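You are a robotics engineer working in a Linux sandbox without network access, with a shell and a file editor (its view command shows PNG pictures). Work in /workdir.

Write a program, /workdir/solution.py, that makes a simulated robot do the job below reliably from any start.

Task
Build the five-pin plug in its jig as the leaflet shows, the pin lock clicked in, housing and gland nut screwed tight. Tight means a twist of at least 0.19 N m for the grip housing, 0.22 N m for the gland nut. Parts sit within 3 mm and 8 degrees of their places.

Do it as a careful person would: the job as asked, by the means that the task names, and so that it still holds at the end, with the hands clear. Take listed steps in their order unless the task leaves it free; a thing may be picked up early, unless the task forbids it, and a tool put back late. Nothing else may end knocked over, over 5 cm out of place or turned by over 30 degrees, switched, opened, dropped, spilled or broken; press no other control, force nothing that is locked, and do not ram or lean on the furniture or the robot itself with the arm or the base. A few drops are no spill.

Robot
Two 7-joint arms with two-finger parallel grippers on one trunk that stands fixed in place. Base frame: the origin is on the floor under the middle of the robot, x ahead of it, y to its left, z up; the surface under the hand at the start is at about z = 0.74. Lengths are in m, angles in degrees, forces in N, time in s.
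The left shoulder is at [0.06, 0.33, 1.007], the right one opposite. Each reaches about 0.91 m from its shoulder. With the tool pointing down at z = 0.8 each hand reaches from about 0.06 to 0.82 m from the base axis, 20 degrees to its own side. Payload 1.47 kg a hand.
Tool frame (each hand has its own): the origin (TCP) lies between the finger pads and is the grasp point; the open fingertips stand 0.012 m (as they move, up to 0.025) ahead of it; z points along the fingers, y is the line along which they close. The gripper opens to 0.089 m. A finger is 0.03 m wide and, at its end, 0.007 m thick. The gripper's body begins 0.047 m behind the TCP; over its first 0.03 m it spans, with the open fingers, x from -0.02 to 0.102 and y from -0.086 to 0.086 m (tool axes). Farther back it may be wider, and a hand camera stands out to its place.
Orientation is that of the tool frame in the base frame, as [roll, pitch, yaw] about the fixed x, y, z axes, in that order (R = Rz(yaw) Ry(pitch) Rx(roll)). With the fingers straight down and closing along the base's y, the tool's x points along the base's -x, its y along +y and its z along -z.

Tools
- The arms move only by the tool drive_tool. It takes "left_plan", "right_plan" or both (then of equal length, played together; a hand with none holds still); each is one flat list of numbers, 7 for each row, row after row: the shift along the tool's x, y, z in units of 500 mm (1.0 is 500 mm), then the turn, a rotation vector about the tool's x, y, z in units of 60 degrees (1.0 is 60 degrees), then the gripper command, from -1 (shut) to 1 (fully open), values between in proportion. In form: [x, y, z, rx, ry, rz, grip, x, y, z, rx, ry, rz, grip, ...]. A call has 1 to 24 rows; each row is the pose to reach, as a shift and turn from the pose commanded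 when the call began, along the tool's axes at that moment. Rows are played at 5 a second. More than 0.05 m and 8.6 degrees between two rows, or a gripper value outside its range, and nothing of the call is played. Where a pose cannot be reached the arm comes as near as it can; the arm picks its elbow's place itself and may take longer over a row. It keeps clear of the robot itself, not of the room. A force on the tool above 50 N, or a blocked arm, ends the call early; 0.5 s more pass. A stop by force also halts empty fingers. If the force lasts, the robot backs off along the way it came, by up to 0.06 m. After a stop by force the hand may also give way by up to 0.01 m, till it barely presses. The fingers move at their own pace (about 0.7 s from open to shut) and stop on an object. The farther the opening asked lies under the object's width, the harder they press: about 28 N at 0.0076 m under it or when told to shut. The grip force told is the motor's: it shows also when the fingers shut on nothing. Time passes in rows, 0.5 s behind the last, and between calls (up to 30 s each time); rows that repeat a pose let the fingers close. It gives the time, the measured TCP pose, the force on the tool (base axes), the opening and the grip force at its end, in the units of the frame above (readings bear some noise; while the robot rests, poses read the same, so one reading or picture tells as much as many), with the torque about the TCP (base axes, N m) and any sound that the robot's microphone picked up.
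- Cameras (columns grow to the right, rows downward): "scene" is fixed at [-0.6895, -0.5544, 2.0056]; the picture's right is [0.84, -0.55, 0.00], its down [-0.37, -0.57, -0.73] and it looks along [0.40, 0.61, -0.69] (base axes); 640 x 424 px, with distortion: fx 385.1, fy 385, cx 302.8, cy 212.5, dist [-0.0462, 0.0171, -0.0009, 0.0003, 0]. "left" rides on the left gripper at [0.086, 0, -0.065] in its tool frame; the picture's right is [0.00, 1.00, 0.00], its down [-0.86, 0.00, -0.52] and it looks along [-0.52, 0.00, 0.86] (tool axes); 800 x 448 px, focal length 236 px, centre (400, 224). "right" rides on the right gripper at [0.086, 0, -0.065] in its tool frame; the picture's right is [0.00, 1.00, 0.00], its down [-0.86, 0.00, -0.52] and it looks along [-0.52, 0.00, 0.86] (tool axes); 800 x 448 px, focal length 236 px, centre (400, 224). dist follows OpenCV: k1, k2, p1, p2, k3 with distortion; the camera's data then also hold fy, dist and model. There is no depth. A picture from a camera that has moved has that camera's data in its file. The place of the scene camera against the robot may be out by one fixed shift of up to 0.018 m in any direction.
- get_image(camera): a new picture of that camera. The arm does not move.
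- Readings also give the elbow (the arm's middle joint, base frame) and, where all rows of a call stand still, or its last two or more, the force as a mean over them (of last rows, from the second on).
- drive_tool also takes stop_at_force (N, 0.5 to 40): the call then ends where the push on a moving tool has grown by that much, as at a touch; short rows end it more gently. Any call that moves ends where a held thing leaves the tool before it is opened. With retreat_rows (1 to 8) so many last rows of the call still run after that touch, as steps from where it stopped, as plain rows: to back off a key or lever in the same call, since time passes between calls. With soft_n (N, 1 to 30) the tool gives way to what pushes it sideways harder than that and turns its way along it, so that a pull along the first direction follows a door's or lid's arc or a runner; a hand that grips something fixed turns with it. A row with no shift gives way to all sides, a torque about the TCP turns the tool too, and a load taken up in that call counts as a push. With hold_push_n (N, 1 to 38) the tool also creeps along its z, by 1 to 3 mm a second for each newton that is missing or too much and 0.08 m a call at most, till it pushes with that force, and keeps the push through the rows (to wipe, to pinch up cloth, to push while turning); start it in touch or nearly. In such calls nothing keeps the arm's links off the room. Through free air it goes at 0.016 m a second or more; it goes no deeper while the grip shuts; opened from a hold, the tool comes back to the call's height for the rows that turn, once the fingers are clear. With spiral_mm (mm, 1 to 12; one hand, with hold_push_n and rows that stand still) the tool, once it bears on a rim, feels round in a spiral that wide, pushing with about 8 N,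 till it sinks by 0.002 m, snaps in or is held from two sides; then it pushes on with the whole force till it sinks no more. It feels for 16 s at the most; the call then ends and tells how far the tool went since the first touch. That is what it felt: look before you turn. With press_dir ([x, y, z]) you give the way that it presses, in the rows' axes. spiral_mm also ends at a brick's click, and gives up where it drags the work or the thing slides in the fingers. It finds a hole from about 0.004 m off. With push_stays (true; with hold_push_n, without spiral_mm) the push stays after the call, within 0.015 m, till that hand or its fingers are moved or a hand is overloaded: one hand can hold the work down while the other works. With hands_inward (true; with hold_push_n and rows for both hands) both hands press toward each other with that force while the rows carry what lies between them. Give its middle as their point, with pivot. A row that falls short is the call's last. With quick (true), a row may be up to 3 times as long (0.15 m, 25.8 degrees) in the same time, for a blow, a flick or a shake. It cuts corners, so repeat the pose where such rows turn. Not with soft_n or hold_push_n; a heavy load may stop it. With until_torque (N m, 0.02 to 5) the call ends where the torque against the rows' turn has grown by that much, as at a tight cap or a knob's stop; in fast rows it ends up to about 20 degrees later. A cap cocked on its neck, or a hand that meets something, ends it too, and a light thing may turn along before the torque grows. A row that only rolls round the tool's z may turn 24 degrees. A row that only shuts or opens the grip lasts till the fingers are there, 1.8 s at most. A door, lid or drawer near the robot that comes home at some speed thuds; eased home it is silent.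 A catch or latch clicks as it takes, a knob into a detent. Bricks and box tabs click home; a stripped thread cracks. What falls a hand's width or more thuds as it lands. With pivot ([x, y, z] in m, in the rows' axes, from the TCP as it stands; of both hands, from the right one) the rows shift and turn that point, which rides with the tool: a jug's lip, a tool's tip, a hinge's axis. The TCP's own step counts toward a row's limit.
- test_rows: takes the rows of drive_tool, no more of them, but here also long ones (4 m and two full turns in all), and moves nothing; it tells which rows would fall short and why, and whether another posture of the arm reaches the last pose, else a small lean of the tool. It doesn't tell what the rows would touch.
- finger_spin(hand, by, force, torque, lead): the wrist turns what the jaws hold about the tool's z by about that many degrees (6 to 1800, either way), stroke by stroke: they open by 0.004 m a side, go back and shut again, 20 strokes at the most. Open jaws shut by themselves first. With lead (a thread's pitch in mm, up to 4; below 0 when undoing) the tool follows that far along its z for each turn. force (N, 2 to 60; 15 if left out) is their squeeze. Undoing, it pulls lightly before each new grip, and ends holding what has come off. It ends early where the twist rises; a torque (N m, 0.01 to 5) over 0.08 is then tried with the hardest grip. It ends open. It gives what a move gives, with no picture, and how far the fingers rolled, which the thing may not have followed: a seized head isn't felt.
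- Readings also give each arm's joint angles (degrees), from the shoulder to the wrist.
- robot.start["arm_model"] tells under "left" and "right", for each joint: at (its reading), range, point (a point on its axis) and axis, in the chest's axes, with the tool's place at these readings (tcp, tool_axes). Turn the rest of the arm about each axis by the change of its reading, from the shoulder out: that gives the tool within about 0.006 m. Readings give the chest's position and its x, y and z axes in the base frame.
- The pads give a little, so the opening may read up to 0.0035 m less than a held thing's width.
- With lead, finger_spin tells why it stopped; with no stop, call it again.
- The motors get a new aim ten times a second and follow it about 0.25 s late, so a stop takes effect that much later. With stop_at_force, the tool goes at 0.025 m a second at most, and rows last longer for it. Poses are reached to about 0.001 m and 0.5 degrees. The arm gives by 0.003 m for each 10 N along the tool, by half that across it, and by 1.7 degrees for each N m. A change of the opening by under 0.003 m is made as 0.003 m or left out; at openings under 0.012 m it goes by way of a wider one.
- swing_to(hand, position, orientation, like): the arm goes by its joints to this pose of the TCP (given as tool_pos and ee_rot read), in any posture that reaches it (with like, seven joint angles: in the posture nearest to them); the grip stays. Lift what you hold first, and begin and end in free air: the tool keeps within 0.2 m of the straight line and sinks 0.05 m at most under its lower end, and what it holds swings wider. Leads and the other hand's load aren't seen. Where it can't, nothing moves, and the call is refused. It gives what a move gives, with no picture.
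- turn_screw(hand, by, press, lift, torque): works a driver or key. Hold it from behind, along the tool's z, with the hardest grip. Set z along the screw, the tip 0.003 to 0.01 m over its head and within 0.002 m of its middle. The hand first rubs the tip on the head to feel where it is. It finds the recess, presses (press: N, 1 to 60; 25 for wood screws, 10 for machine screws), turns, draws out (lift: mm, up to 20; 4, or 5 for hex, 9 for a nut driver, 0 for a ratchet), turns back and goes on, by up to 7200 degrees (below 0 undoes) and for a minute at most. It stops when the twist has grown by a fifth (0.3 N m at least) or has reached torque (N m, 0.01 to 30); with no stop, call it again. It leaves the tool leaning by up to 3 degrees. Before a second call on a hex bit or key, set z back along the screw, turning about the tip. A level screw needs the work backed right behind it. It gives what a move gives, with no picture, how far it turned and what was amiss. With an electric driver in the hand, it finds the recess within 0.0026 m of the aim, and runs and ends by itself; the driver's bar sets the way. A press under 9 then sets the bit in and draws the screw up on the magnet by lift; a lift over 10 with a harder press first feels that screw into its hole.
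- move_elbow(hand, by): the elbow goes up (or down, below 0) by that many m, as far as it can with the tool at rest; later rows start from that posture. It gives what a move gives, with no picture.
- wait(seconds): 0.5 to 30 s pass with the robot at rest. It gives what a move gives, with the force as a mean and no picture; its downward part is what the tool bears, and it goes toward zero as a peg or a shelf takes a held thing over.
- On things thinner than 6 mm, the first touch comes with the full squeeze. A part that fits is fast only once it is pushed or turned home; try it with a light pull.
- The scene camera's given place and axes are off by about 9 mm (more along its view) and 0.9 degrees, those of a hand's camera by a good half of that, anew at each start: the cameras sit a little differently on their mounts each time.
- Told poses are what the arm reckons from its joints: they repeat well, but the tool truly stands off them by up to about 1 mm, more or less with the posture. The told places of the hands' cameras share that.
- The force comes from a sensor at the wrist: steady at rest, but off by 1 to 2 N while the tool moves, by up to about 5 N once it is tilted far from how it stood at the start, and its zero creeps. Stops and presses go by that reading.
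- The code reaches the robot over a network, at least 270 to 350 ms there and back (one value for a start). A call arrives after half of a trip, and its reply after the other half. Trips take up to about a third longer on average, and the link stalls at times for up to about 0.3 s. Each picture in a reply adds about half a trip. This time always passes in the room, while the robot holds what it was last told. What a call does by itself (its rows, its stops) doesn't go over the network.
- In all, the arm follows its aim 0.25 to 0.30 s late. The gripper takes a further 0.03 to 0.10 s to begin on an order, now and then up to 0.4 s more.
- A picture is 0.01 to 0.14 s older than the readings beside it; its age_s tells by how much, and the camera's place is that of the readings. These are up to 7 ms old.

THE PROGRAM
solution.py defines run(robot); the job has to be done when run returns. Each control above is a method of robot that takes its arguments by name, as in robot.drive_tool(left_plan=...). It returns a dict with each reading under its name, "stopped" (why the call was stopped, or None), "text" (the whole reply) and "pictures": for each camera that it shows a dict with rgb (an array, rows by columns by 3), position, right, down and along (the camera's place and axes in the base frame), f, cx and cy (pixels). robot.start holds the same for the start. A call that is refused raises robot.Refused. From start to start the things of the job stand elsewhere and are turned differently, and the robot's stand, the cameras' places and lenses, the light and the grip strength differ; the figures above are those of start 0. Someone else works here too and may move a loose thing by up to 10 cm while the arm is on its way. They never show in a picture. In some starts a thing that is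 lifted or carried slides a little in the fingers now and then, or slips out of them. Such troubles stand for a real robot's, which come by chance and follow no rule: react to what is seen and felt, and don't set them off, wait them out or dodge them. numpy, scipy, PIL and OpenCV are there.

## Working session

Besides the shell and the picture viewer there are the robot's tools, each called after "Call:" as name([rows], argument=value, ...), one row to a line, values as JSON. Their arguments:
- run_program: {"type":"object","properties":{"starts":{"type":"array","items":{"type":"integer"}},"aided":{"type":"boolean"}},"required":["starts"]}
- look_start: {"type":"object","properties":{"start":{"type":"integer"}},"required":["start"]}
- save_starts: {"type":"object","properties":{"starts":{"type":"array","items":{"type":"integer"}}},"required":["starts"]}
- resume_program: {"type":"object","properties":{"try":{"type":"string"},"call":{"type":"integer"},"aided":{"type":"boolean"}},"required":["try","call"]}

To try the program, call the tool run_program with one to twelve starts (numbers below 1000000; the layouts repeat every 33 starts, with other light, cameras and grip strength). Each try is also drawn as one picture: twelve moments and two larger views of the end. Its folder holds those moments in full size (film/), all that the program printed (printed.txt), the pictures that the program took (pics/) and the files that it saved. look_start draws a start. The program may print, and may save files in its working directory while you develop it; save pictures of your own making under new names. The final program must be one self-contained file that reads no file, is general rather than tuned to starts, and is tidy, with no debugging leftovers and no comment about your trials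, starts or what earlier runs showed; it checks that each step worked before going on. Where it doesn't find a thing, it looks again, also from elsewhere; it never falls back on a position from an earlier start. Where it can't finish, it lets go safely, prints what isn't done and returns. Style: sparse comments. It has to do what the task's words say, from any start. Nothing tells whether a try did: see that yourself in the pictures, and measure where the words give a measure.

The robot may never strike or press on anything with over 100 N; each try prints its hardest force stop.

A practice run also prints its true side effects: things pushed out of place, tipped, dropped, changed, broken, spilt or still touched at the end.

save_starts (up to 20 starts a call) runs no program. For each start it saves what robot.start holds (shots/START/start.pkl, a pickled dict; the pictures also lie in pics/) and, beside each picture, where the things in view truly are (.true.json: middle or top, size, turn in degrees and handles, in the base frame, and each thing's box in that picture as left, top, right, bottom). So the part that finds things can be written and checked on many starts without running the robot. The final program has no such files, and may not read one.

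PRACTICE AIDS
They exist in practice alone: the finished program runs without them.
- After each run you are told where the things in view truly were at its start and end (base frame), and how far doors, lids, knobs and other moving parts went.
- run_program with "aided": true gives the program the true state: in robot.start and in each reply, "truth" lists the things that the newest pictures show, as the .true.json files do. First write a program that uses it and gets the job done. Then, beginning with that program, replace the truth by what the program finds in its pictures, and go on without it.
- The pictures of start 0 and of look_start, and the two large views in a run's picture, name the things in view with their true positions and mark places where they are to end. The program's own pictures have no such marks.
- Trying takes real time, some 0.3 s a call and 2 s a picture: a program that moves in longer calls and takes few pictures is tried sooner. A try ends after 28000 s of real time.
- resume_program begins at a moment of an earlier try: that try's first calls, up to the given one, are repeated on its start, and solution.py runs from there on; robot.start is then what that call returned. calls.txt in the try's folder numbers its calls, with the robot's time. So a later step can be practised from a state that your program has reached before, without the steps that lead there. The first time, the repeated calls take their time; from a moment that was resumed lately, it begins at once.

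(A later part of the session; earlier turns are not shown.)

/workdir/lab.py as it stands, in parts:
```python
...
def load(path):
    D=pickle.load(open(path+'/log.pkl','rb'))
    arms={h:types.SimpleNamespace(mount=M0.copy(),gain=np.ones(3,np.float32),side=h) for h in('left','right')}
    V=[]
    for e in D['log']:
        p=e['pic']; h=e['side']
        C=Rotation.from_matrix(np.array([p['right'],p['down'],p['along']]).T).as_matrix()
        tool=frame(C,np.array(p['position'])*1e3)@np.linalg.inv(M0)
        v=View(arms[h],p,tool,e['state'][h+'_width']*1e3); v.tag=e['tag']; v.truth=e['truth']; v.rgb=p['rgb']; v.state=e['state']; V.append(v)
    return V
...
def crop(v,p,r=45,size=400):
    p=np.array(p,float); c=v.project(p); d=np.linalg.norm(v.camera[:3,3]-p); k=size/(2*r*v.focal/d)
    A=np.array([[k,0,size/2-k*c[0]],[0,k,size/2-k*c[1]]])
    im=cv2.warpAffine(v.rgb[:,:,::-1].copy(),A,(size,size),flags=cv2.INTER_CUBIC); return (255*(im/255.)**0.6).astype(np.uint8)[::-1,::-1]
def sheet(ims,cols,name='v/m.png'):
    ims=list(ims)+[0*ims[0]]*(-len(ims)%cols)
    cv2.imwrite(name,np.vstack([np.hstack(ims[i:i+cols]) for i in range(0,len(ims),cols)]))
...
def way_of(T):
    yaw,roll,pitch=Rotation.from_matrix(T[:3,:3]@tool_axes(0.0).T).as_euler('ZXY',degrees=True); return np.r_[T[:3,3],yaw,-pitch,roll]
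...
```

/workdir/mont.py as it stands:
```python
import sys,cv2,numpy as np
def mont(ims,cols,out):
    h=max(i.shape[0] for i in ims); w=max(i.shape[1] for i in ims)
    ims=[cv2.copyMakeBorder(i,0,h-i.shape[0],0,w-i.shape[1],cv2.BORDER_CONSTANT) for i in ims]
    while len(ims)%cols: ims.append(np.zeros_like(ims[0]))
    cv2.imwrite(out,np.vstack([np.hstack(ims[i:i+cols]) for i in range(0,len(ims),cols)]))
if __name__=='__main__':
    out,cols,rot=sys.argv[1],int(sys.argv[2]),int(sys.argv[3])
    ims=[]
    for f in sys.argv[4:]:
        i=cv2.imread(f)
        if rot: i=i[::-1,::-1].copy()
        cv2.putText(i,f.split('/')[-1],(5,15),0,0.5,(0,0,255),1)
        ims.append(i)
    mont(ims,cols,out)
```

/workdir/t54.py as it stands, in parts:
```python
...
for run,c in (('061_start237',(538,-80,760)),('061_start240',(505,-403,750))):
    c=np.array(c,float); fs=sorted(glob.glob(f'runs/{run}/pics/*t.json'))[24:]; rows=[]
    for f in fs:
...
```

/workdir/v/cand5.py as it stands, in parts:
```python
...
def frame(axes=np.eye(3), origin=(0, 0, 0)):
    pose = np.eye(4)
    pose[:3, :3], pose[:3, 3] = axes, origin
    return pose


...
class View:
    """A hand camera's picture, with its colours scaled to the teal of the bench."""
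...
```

Call:
run_program(starts=[246,247,248,249,250,251,252,253,254,255,256,257])

```text
start 246: the program ran to its end; ended at 1202 s after 514 calls; force stops 0; side effects: none; picture: runs/062_start246/film.png
truly, at the start (base frame, m): front shell middle [0.523, 0.015, 0.774], turned -103.0 degrees; brass pin middle [0.75, 0.27, 0.783], turned -90.0 degrees; brass pin middle [0.75, 0.24, 0.783], turned -90.0 degrees; green-banded earth pin middle [0.75, 0.21, 0.785], turned -90.0 degrees; brass pin middle [0.75, 0.18, 0.783], turned -90.0 degrees; brass pin middle [0.75, 0.15, 0.783], turned -90.0 degrees; cord seal middle [0.682, 0.109, 0.75], turned -45.0 degrees; clamp ring middle [0.629, -0.091, 0.747], turned -14.0 degrees; pin lock middle [0.606, -0.242, 0.76], turned -114.0 degrees; grip housing middle [0.78, 0.047, 0.766], turned 71.0 degrees; gland nut middle [0.696, -0.348, 0.756], turned -172.0 degrees
truly, at the end (base frame, m): front shell middle [0.678, 0.0, 0.786], turned -89.0 degrees; grip housing middle [0.68, 0.0, 0.855], turned -101.0 degrees; gland nut middle [0.68, 0.0, 0.909], turned -134.0 degrees
While putting in the earth pin: the earth pin slipped out of the fingers
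While putting in the gland nut: the gland nut slipped out of the fingers

start 247: the program ran to its end; ended at 1026 s after 413 calls; force stops 0; side effects: none; picture: runs/062_start247/film.png
truly, at the start (base frame, m): front shell middle [0.516, 0.105, 0.774], turned 129.0 degrees; brass pin middle [0.7, 0.27, 0.783], turned -90.0 degrees; brass pin middle [0.7, 0.24, 0.783], turned -90.0 degrees; green-banded earth pin middle [0.7, 0.21, 0.785], turned -90.0 degrees; brass pin middle [0.7, 0.18, 0.783], turned -90.0 degrees; brass pin middle [0.7, 0.15, 0.783], turned -90.0 degrees; cord seal middle [0.5, -0.121, 0.75], turned 175.0 degrees; clamp ring middle [0.558, -0.022, 0.747], turned -74.0 degrees; pin lock middle [0.732, -0.041, 0.76], turned 143.0 degrees; grip housing middle [0.598, -0.175, 0.766], turned 120.0 degrees; gland nut middle [0.504, -0.18, 0.756], turned -160.0 degrees
truly, at the end (base frame, m): front shell middle [0.628, 0.0, 0.786], turned -90.0 degrees; clamp ring middle [0.63, 0.0, 0.914], turned -56.0 degrees; grip housing middle [0.63, 0.0, 0.855], turned -89.0 degrees; gland nut middle [0.63, 0.0, 0.909], turned -162.0 degrees; scrap tray middle [0.64, -0.68, 0.755], turned -90.0 degrees

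start 248: the program ran to its end; ended at 1953 s after 1152 calls; force stops 0; side effects: none; picture: runs/062_start248/film.png
truly, at the start (base frame, m): front shell middle [0.535, 0.274, 0.774], turned -95.0 degrees; brass pin middle [0.7, 0.32, 0.783], turned -90.0 degrees; brass pin middle [0.7, 0.29, 0.783], turned -90.0 degrees; green-banded earth pin middle [0.7, 0.26, 0.785], turned -90.0 degrees; brass pin middle [0.7, 0.23, 0.783], turned -90.0 degrees; brass pin middle [0.7, 0.2, 0.783], turned -90.0 degrees; cord seal middle [0.568, -0.073, 0.75], turned 145.0 degrees; clamp ring middle [0.594, -0.305, 0.747], turned 132.0 degrees; pin lock middle [0.465, -0.052, 0.76], turned -152.0 degrees; grip housing middle [0.642, -0.199, 0.766], turned 49.0 degrees; gland nut middle [0.726, 0.028, 0.756], turned 3.0 degrees
truly, at the end (base frame, m): front shell middle [0.628, 0.05, 0.786], turned -91.0 degrees; cord seal middle [0.628, 0.051, 0.912], turned 123.0 degrees; clamp ring middle [0.48, 0.12, 0.747], turned -71.0 degrees; grip housing middle [0.63, 0.05, 0.855], turned -51.0 degrees; gland nut middle [0.726, 0.028, 0.756], turned 3.0 degrees; scrap tray middle [0.64, -0.63, 0.755], turned -90.0 degrees
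While putting in the clamp ring: the clamp ring does not go in
While putting in the clamp ring: the clamp ring does not go in
While putting in the clamp ring: the clamp ring does not go in
While putting in the clamp ring: the clamp ring does not go in
While putting in the clamp ring: the clamp ring does not go in
While putting in the clamp ring: the clamp ring does not go in
While putting in the clamp ring: the clamp ring does not go in
While putting in the clamp ring: the clamp ring does not go in
Not done: putting in the clamp ring, putting in the gland nut, tightening the gland nut

start 249: the program ran to its end; ended at 934 s after 385 calls; force stops 0; side effects: none; picture: runs/062_start249/film.png
truly, at the start (base frame, m): front shell middle [0.539, 0.251, 0.774], turned -130.0 degrees; brass pin middle [0.7, 0.37, 0.783], turned -90.0 degrees; brass pin middle [0.7, 0.34, 0.783], turned -90.0 degrees; green-banded earth pin middle [0.7, 0.31, 0.785], turned -90.0 degrees; brass pin middle [0.7, 0.28, 0.783], turned -90.0 degrees; brass pin middle [0.7, 0.25, 0.783], turned -90.0 degrees; cord seal middle [0.466, -0.137, 0.75], turned -51.0 degrees; clamp ring middle [0.528, 0.005, 0.747], turned 70.0 degrees; pin lock middle [0.643, 0.23, 0.76], turned -117.0 degrees; grip housing middle [0.645, -0.074, 0.766], turned -107.0 degrees; gland nut middle [0.552, -0.31, 0.756], turned -162.0 degrees
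truly, at the end (base frame, m): front shell middle [0.628, 0.1, 0.786], turned -91.0 degrees; cord seal middle [0.63, 0.099, 0.908], turned -48.0 degrees; grip housing middle [0.63, 0.1, 0.855], turned 130.0 degrees; gland nut middle [0.63, 0.1, 0.909], turned 154.0 degrees; scrap tray middle [0.64, -0.58, 0.755], turned -90.0 degrees; wheel guard middle [0.63, -0.84, 0.864], turned -90.0 degrees

start 250: the program ran to its end; ended at 967 s after 394 calls; force stops 0; side effects: none; picture: runs/062_start250/film.png
truly, at the start (base frame, m): front shell middle [0.6, 0.139, 0.774], turned -104.0 degrees; brass pin middle [0.7, 0.27, 0.783], turned -90.0 degrees; brass pin middle [0.7, 0.24, 0.783], turned -90.0 degrees; green-banded earth pin middle [0.7, 0.21, 0.785], turned -90.0 degrees; brass pin middle [0.7, 0.18, 0.783], turned -90.0 degrees; brass pin middle [0.7, 0.15, 0.783], turned -90.0 degrees; cord seal middle [0.502, -0.055, 0.75], turned 177.0 degrees; clamp ring middle [0.409, -0.321, 0.747], turned 45.0 degrees; pin lock middle [0.485, -0.253, 0.76], turned -16.0 degrees; grip housing middle [0.666, -0.25, 0.766], turned 166.0 degrees; gland nut middle [0.643, -0.126, 0.756], turned 18.0 degrees; leaflet middle [0.906, -0.062, 0.873], turned -88.0 degrees
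truly, at the end (base frame, m): front shell middle [0.628, 0.0, 0.786], turned -91.0 degrees; cord seal middle [0.63, 0.0, 0.908], turned -172.0 degrees; clamp ring middle [0.63, 0.0, 0.914], turned 44.0 degrees; grip housing middle [0.63, 0.0, 0.855], turned -58.0 degrees; gland nut middle [0.63, 0.0, 0.909], turned 4.0 degrees; scrap tray middle [0.64, -0.68, 0.755], turned -90.0 degrees

start 251: the program ran to its end; ended at 1085 s after 434 calls; force stops 0; side effects: none; picture: runs/062_start251/film.png
truly, at the start (base frame, m): front shell middle [0.534, 0.125, 0.774], turned 163.0 degrees; brass pin middle [0.7, 0.27, 0.783], turned -90.0 degrees; brass pin middle [0.7, 0.24, 0.783], turned -90.0 degrees; green-banded earth pin middle [0.7, 0.21, 0.785], turned -90.0 degrees; brass pin middle [0.7, 0.18, 0.783], turned -90.0 degrees; brass pin middle [0.7, 0.15, 0.783], turned -90.0 degrees; cord seal middle [0.414, -0.231, 0.75], turned -57.0 degrees; clamp ring middle [0.494, -0.016, 0.747], turned -160.0 degrees; pin lock middle [0.591, -0.123, 0.76], turned 155.0 degrees; grip housing middle [0.718, -0.242, 0.766], turned -76.0 degrees; gland nut middle [0.593, -0.247, 0.756], turned -95.0 degrees
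truly, at the end (base frame, m): front shell middle [0.628, 0.0, 0.786], turned -90.0 degrees; cord seal middle [0.629, 0.0, 0.908], turned 3.0 degrees; clamp ring middle [0.629, 0.0, 0.914], turned -150.0 degrees; grip housing middle [0.63, 0.0, 0.855], turned 91.0 degrees; gland nut middle [0.63, 0.0, 0.909], turned -88.0 degrees; scrap tray middle [0.64, -0.68, 0.755], turned -90.0 degrees
While putting in the cord seal: the cord seal was not gripped

start 252: the program ran to its end; ended at 1214 s after 521 calls; force stops 0; side effects: none; picture: runs/062_start252/film.png
truly, at the start (base frame, m): front shell middle [0.651, 0.274, 0.774], turned 142.0 degrees; brass pin middle [0.7, 0.17, 0.783], turned -90.0 degrees; brass pin middle [0.7, 0.14, 0.783], turned -90.0 degrees; green-banded earth pin middle [0.7, 0.11, 0.785], turned -90.0 degrees; brass pin middle [0.7, 0.08, 0.783], turned -90.0 degrees; brass pin middle [0.7, 0.05, 0.783], turned -90.0 degrees; cord seal middle [0.521, -0.304, 0.75], turned -64.0 degrees; clamp ring middle [0.575, -0.329, 0.747], turned 86.0 degrees; pin lock middle [0.699, -0.318, 0.76], turned -72.0 degrees; grip housing middle [0.516, -0.191, 0.766], turned 101.0 degrees; gland nut middle [0.449, -0.032, 0.756], turned -179.0 degrees
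truly, at the end (base frame, m): front shell middle [0.628, -0.1, 0.786], turned -89.0 degrees; brass pin middle [0.625, -0.085, 0.797], turned -100.0 degrees; brass pin middle [0.642, -0.09, 0.797], turned -40.0 degrees; green-banded earth pin middle [0.615, -0.1, 0.794], turned -151.0 degrees; brass pin middle [0.642, -0.108, 0.797], turned -129.0 degrees; brass pin middle [0.626, -0.114, 0.797], turned -41.0 degrees; cord seal middle [0.63, -0.099, 0.908], turned -44.0 degrees; clamp ring middle [0.63, -0.099, 0.914], turned 85.0 degrees; grip housing middle [0.63, -0.1, 0.855], turned -69.0 degrees; gland nut middle [0.63, -0.1, 0.909], turned 144.0 degrees; two-way adapter middle [0.568, 0.771, 0.749], turned 10.0 degrees
While putting in the earth pin: the earth pin slipped out of the fingers
While putting in the earth pin: the earth pin slipped out of the fingers

start 253: the program ran to its end; ended at 993 s after 395 calls; force stops 0; side effects: none; picture: runs/062_start253/film.png
truly, at the start (base frame, m): front shell middle [0.511, 0.121, 0.774], turned -116.0 degrees; brass pin middle [0.7, 0.27, 0.783], turned -90.0 degrees; brass pin middle [0.7, 0.24, 0.783], turned -90.0 degrees; green-banded earth pin middle [0.7, 0.21, 0.785], turned -90.0 degrees; brass pin middle [0.7, 0.18, 0.783], turned -90.0 degrees; brass pin middle [0.7, 0.15, 0.783], turned -90.0 degrees; cord seal middle [0.508, -0.077, 0.75], turned 30.0 degrees; clamp ring middle [0.658, -0.177, 0.747], turned 25.0 degrees; pin lock middle [0.559, -0.312, 0.76], turned 165.0 degrees; grip housing middle [0.827, -0.325, 0.766], turned 139.0 degrees; gland nut middle [0.489, -0.184, 0.756], turned -126.0 degrees
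truly, at the end (base frame, m): front shell middle [0.628, 0.0, 0.786], turned -91.0 degrees; cord seal middle [0.63, 0.0, 0.908], turned 35.0 degrees; clamp ring middle [0.63, 0.0, 0.914], turned 49.0 degrees; grip housing middle [0.63, 0.0, 0.855], turned -88.0 degrees; gland nut middle [0.63, 0.0, 0.909], turned -133.0 degrees; scrap tray middle [0.64, -0.68, 0.755], turned -90.0 degrees

start 254: the program ran to its end; ended at 927 s after 403 calls; force stops 9, the hardest at 64 N; side effects: plug body is still touched; picture: runs/062_start254/film.png
truly, at the start (base frame, m): front shell middle [0.599, 0.213, 0.774], turned 102.0 degrees; brass pin middle [0.7, 0.27, 0.783], turned -90.0 degrees; brass pin middle [0.7, 0.24, 0.783], turned -90.0 degrees; green-banded earth pin middle [0.7, 0.21, 0.785], turned -90.0 degrees; brass pin middle [0.7, 0.18, 0.783], turned -90.0 degrees; brass pin middle [0.7, 0.15, 0.783], turned -90.0 degrees; cord seal middle [0.387, -0.064, 0.75], turned -16.0 degrees; clamp ring middle [0.66, -0.318, 0.747], turned 35.0 degrees; pin lock middle [0.753, 0.008, 0.76], turned -100.0 degrees; grip housing middle [0.649, -0.205, 0.766], turned -155.0 degrees; gland nut middle [0.737, -0.107, 0.756], turned 64.0 degrees
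truly, at the end (base frame, m): front shell middle [0.351, 0.57, 0.928], turned 79.0 degrees; cord seal middle [0.372, 0.59, 1.047], turned 177.0 degrees; clamp ring middle [0.372, 0.591, 1.059], turned -117.0 degrees; grip housing middle [0.362, 0.581, 0.995], turned -6.0 degrees; gland nut middle [0.737, -0.107, 0.756], turned 64.0 degrees; scrap tray middle [0.64, -0.68, 0.755], turned -90.0 degrees
While putting in the clamp ring: the left hand was stopped: stopped in row 10 (left hand): the force on the tool passed its limit at 64 N (the readings are from after the stop); the commanded pose is now the measured one
While putting in the clamp ring: the left hand was stopped: stopped in row 5 (left hand): the force on the tool passed its limit at 59 N (the readings are from after the stop); the commanded pose is now the measured one
While putting in the clamp ring: the left hand was stopped: stopped in row 4 (left hand): the force on the tool passed its limit at 64 N (the readings are from after the stop); the commanded pose is now the measured one
While putting in the clamp ring: the left hand was stopped: stopped in row 3 (left hand): the force on the tool passed its limit at 50 N (the readings are from after the stop); the commanded pose is now the measured one
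While putting in the clamp ring: the left hand was stopped: stopped in row 4 (left hand): the force on the tool passed its limit at 57 N (the readings are from after the stop); the commanded pose is now the measured one
While putting in the clamp ring: the left hand was stopped: stopped in row 4 (left hand): the force on the tool passed its limit at 58 N (the readings are from after the stop); the commanded pose is now the measured one
While putting in the clamp ring: the left hand was stopped: stopped in row 4 (left hand): the force on the tool passed its limit at 58 N (the readings are from after the stop); the commanded pose is now the measured one
While putting in the clamp ring: the left hand was stopped: stopped in row 4 (left hand): the force on the tool passed its limit at 57 N (the readings are from after the stop); the commanded pose is now the measured one
Not done: putting in the clamp ring, putting in the gland nut, tightening the gland nut

start 255: the program ran to its end; ended at 951 s after 400 calls; force stops 0; side effects: none; picture: runs/062_start255/film.png
truly, at the start (base frame, m): front shell middle [0.672, 0.441, 0.774], turned -5.0 degrees; brass pin middle [0.75, 0.32, 0.783], turned -90.0 degrees; brass pin middle [0.75, 0.29, 0.783], turned -90.0 degrees; green-banded earth pin middle [0.75, 0.26, 0.785], turned -90.0 degrees; brass pin middle [0.75, 0.23, 0.783], turned -90.0 degrees; brass pin middle [0.75, 0.2, 0.783], turned -90.0 degrees; cord seal middle [0.684, -0.157, 0.75], turned 44.0 degrees; clamp ring middle [0.787, -0.155, 0.747], turned -114.0 degrees; pin lock middle [0.563, -0.094, 0.76], turned 134.0 degrees; grip housing middle [0.779, -0.053, 0.766], turned -108.0 degrees; gland nut middle [0.508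, 0.025, 0.756], turned -88.0 degrees
truly, at the end (base frame, m): front shell middle [0.678, 0.05, 0.786], turned -91.0 degrees; cord seal middle [0.68, 0.05, 0.908], turned 53.0 degrees; grip housing middle [0.68, 0.05, 0.855], turned 91.0 degrees; gland nut middle [0.68, 0.05, 0.909], turned -100.0 degrees; scrap tray middle [0.69, -0.63, 0.755], turned -90.0 degrees

start 256: the program ran to its end; ended at 868 s after 388 calls; force stops 0; side effects: none; picture: runs/062_start256/film.png
truly, at the start (base frame, m): front shell middle [0.541, 0.32, 0.774], turned -150.0 degrees; brass pin middle [0.7, 0.32, 0.783], turned -90.0 degrees; brass pin middle [0.7, 0.29, 0.783], turned -90.0 degrees; green-banded earth pin middle [0.7, 0.26, 0.785], turned -90.0 degrees; brass pin middle [0.7, 0.23, 0.783], turned -90.0 degrees; brass pin middle [0.7, 0.2, 0.783], turned -90.0 degrees; cord seal middle [0.397, -0.154, 0.75], turned -35.0 degrees; clamp ring middle [0.556, -0.169, 0.747], turned 56.0 degrees; pin lock middle [0.536, -0.07, 0.76], turned -123.0 degrees; grip housing middle [0.739, -0.021, 0.766], turned 132.0 degrees; gland nut middle [0.743, -0.173, 0.756], turned 15.0 degrees; leaflet middle [0.918, 0.044, 0.873], turned -92.0 degrees
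truly, at the end (base frame, m): front shell middle [0.628, 0.05, 0.786], turned -89.0 degrees; cord seal middle [0.631, 0.049, 0.908], turned -23.0 degrees; grip housing middle [0.63, 0.05, 0.855], turned -113.0 degrees; gland nut middle [0.63, 0.05, 0.909], turned 2.0 degrees; scrap tray middle [0.64, -0.63, 0.755], turned -90.0 degrees

start 257: the program ran to its end; ended at 975 s after 403 calls; force stops 0; side effects: none; picture: runs/062_start257/film.png
truly, at the start (base frame, m): front shell middle [0.484, 0.064, 0.774], turned -99.0 degrees; brass pin middle [0.7, 0.22, 0.783], turned -90.0 degrees; brass pin middle [0.7, 0.19, 0.783], turned -90.0 degrees; green-banded earth pin middle [0.7, 0.16, 0.785], turned -90.0 degrees; brass pin middle [0.7, 0.13, 0.783], turned -90.0 degrees; brass pin middle [0.7, 0.1, 0.783], turned -90.0 degrees; cord seal middle [0.721, -0.242, 0.75], turned 131.0 degrees; clamp ring middle [0.448, -0.139, 0.747], turned 175.0 degrees; pin lock middle [0.572, -0.245, 0.76], turned -83.0 degrees; grip housing middle [0.706, -0.406, 0.766], turned -161.0 degrees; gland nut middle [0.73, -0.066, 0.756], turned -169.0 degrees; two-way adapter middle [0.568, 0.821, 0.749], turned 10.0 degrees; brown mailer right inner wall middle [0.483, 0.956, 0.741], turned to 0.0 degrees (shut 90.0, open 0.0); brown mailer right wall top middle [0.483, 0.99, 0.741], turned to 0.0 degrees (shut 90.0, open 0.0)
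truly, at the end (base frame, m): front shell middle [0.628, -0.05, 0.786], turned -90.0 degrees; brass pin middle [0.626, -0.036, 0.797], turned -93.0 degrees; brass pin middle [0.642, -0.041, 0.797], turned -89.0 degrees; green-banded earth pin middle [0.615, -0.051, 0.794], turned -43.0 degrees; brass pin middle [0.643, -0.059, 0.797], turned -116.0 degrees; brass pin middle [0.626, -0.065, 0.797], turned -51.0 degrees; clamp ring middle [0.63, -0.05, 0.914], turned -171.0 degrees; pin lock middle [0.63, -0.05, 0.833], turned -89.0 degrees; grip housing middle [0.63, -0.05, 0.855], turned 50.0 degrees; gland nut middle [0.63, -0.05, 0.909], turned 175.0 degrees; two-way adapter middle [0.568, 0.821, 0.749], turned 10.0 degrees
truly, parts that move: brown mailer right inner wall turns from 90 (shut) to 0 (open) degrees: 0 at the start, 0 to 0 on the way, 0 at the end; brown mailer right wall top turns from 90 (shut) to 0 (open) degrees: 0 at the start, 0 to 0 on the way, 0 at the end
```

View /workdir/runs/062_start254/film.png

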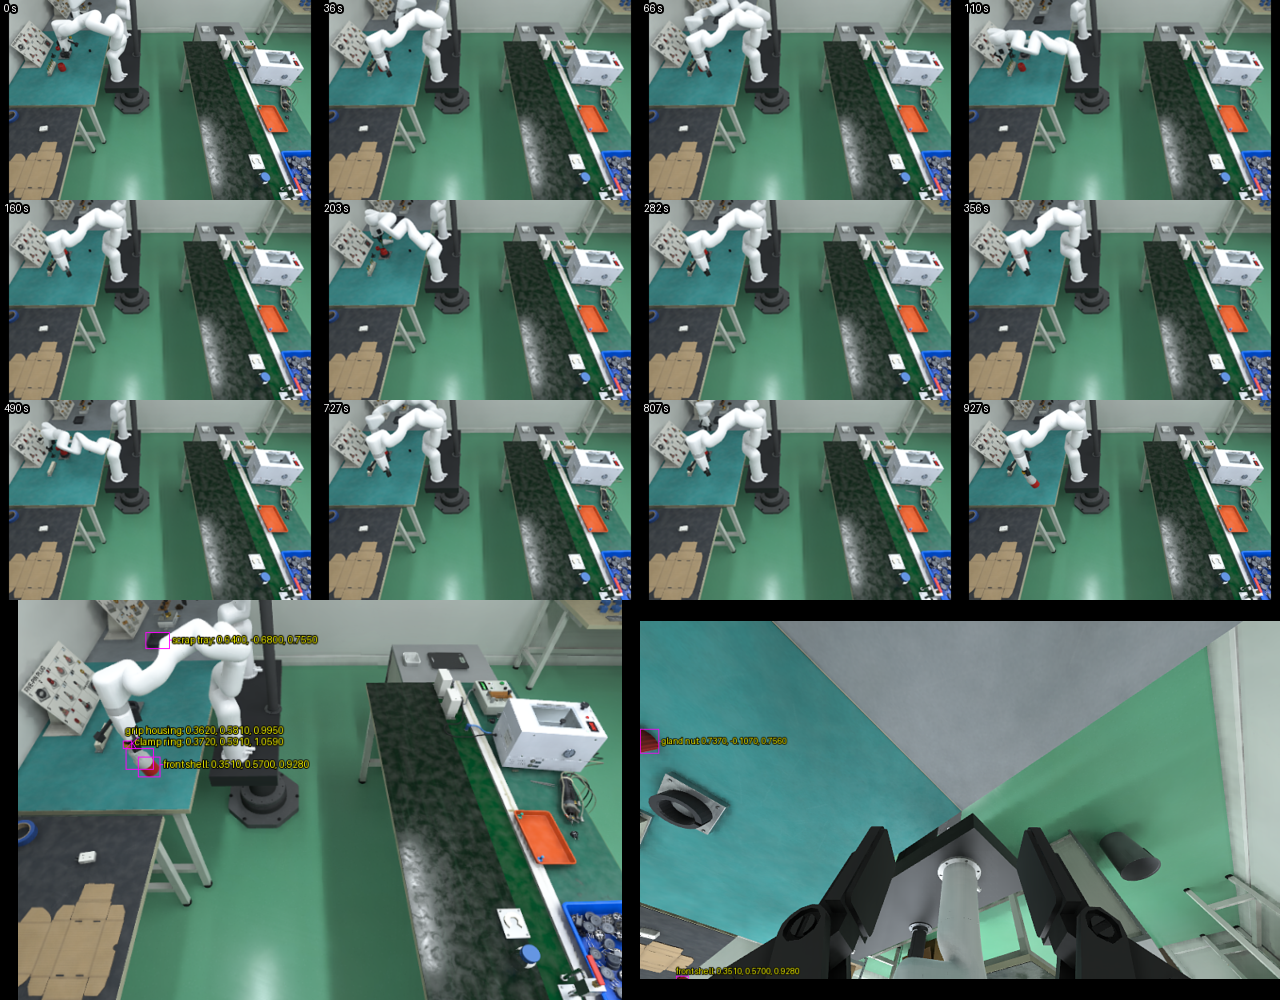

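```bash
cd /workdir && tail -48 runs/062_start254/calls.txt | tr '\n' ';'; echo; cat > t55.py <<'EOF'
from lab import *
from PIL import Image
run=sys.argv[1]; lo,hi=int(sys.argv[2]),int(sys.argv[3]); c=np.array(eval(sys.argv[4]),float); r=int(sys.argv[5]); ims=[]
for f in sorted(glob.glob(f'runs/{run}/pics/*t.json')):
    k=int(f.split('/')[-1].split('_')[0])
    if not lo<=k<=hi: continue
    p=json.load(open(f)); C=Rotation.from_matrix(np.array([p['right'],p['down'],p['along']]).T).as_matrix(); tool=frame(C,np.array(p['position'])*1e3)@np.linalg.inv(Arm_told)
    print(k,f.split('_')[-1][0],np.round(way_of(tool),1))
    if np.linalg.norm(tool[:3,3]-c)>130: continue
    p['rgb']=np.array(Image.open(f[:-4]+'png').convert('RGB')); v=View(types.SimpleNamespace(mount=Arm_told,gain=np.ones(3,np.float32)),p,tool,60); v.rgb=p['rgb']
    im=crop(v,c,r=r,size=300).copy(); cv2.putText(im,str(k),(3,15),0,0.5,(255,0,0),1); ims.append(im)
sheet(ims[:15],5)
EOF
python3 t55.py 062_start254 345 410 "(630,0,920)" 50
```

```text
356 824.1 s drive_tool;357 825.2 s drive_tool;358 826.8 s drive_tool;359 828.9 s drive_tool;360 830.8 s drive_tool;361 832.2 s drive_tool;362 833.6 s drive_tool;363 836.5 s drive_tool;364 836.8 s get_image;365 841.9 s drive_tool;366 842.2 s get_image;367 843.7 s drive_tool;368 846.6 s drive_tool;369 846.9 s get_image;370 854.5 s drive_tool;371 856.0 s drive_tool;372 860.5 s drive_tool;373 860.8 s get_image;374 870.2 s drive_tool;375 871.7 s drive_tool;376 872.0 s get_image;377 880.1 s drive_tool;378 883.0 s drive_tool;379 885.8 s drive_tool;380 886.1 s get_image;381 887.3 s drive_tool;382 890.2 s drive_tool;383 891.6 s drive_tool;384 893.1 s drive_tool;385 894.4 s drive_tool;386 897.0 s drive_tool;387 898.5 s drive_tool;388 900.2 s drive_tool;389 901.7 s drive_tool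;390 903.3 s drive_tool;391 904.8 s drive_tool;392 906.2 s drive_tool;393 907.6 s drive_tool;394 909.2 s drive_tool;395 910.7 s drive_tool;396 912.3 s drive_tool;397 913.8 s drive_tool;398 915.4 s drive_tool;399 916.9 s drive_tool;400 918.5 s drive_tool;401 920.0 s drive_tool;402 921.4 s drive_tool;403 926.9 s drive_tool;
350 r [624.9   5.1 984.6 140.3   0.1  -0.3]
352 r [632.1  -7.5 984.8 -79.8  -0.4  -0.1]
362 r [625.4   5.2 972.4 140.   -0.1  -0. ]
364 r [632.5  -7.3 971.8 -80.2  -0.    0.1]
368 l [ 380.   -66.4  852.5 -160.1   -0.2    0.1]
371 l [386.3 -64.4 822.1 130.   -0.4   0.1]
379 l [629.1  -2.  955.8 150.   -0.3   0.1]
389 r [626.7   3.6 988.3 139.5  -0.4  -0. ]
391 r [631.9  -7.7 988.2 -80.3   0.1   0.2]
394 r [ 658.3 -327.1  849.9 -109.9   -0.     0.3]
398 r [ 659.9 -318.4  811.   179.9   -0.2    0.3]
405 r [ 630.8   -0.2  955.4 -150.1   -0.2   -0. ]
```

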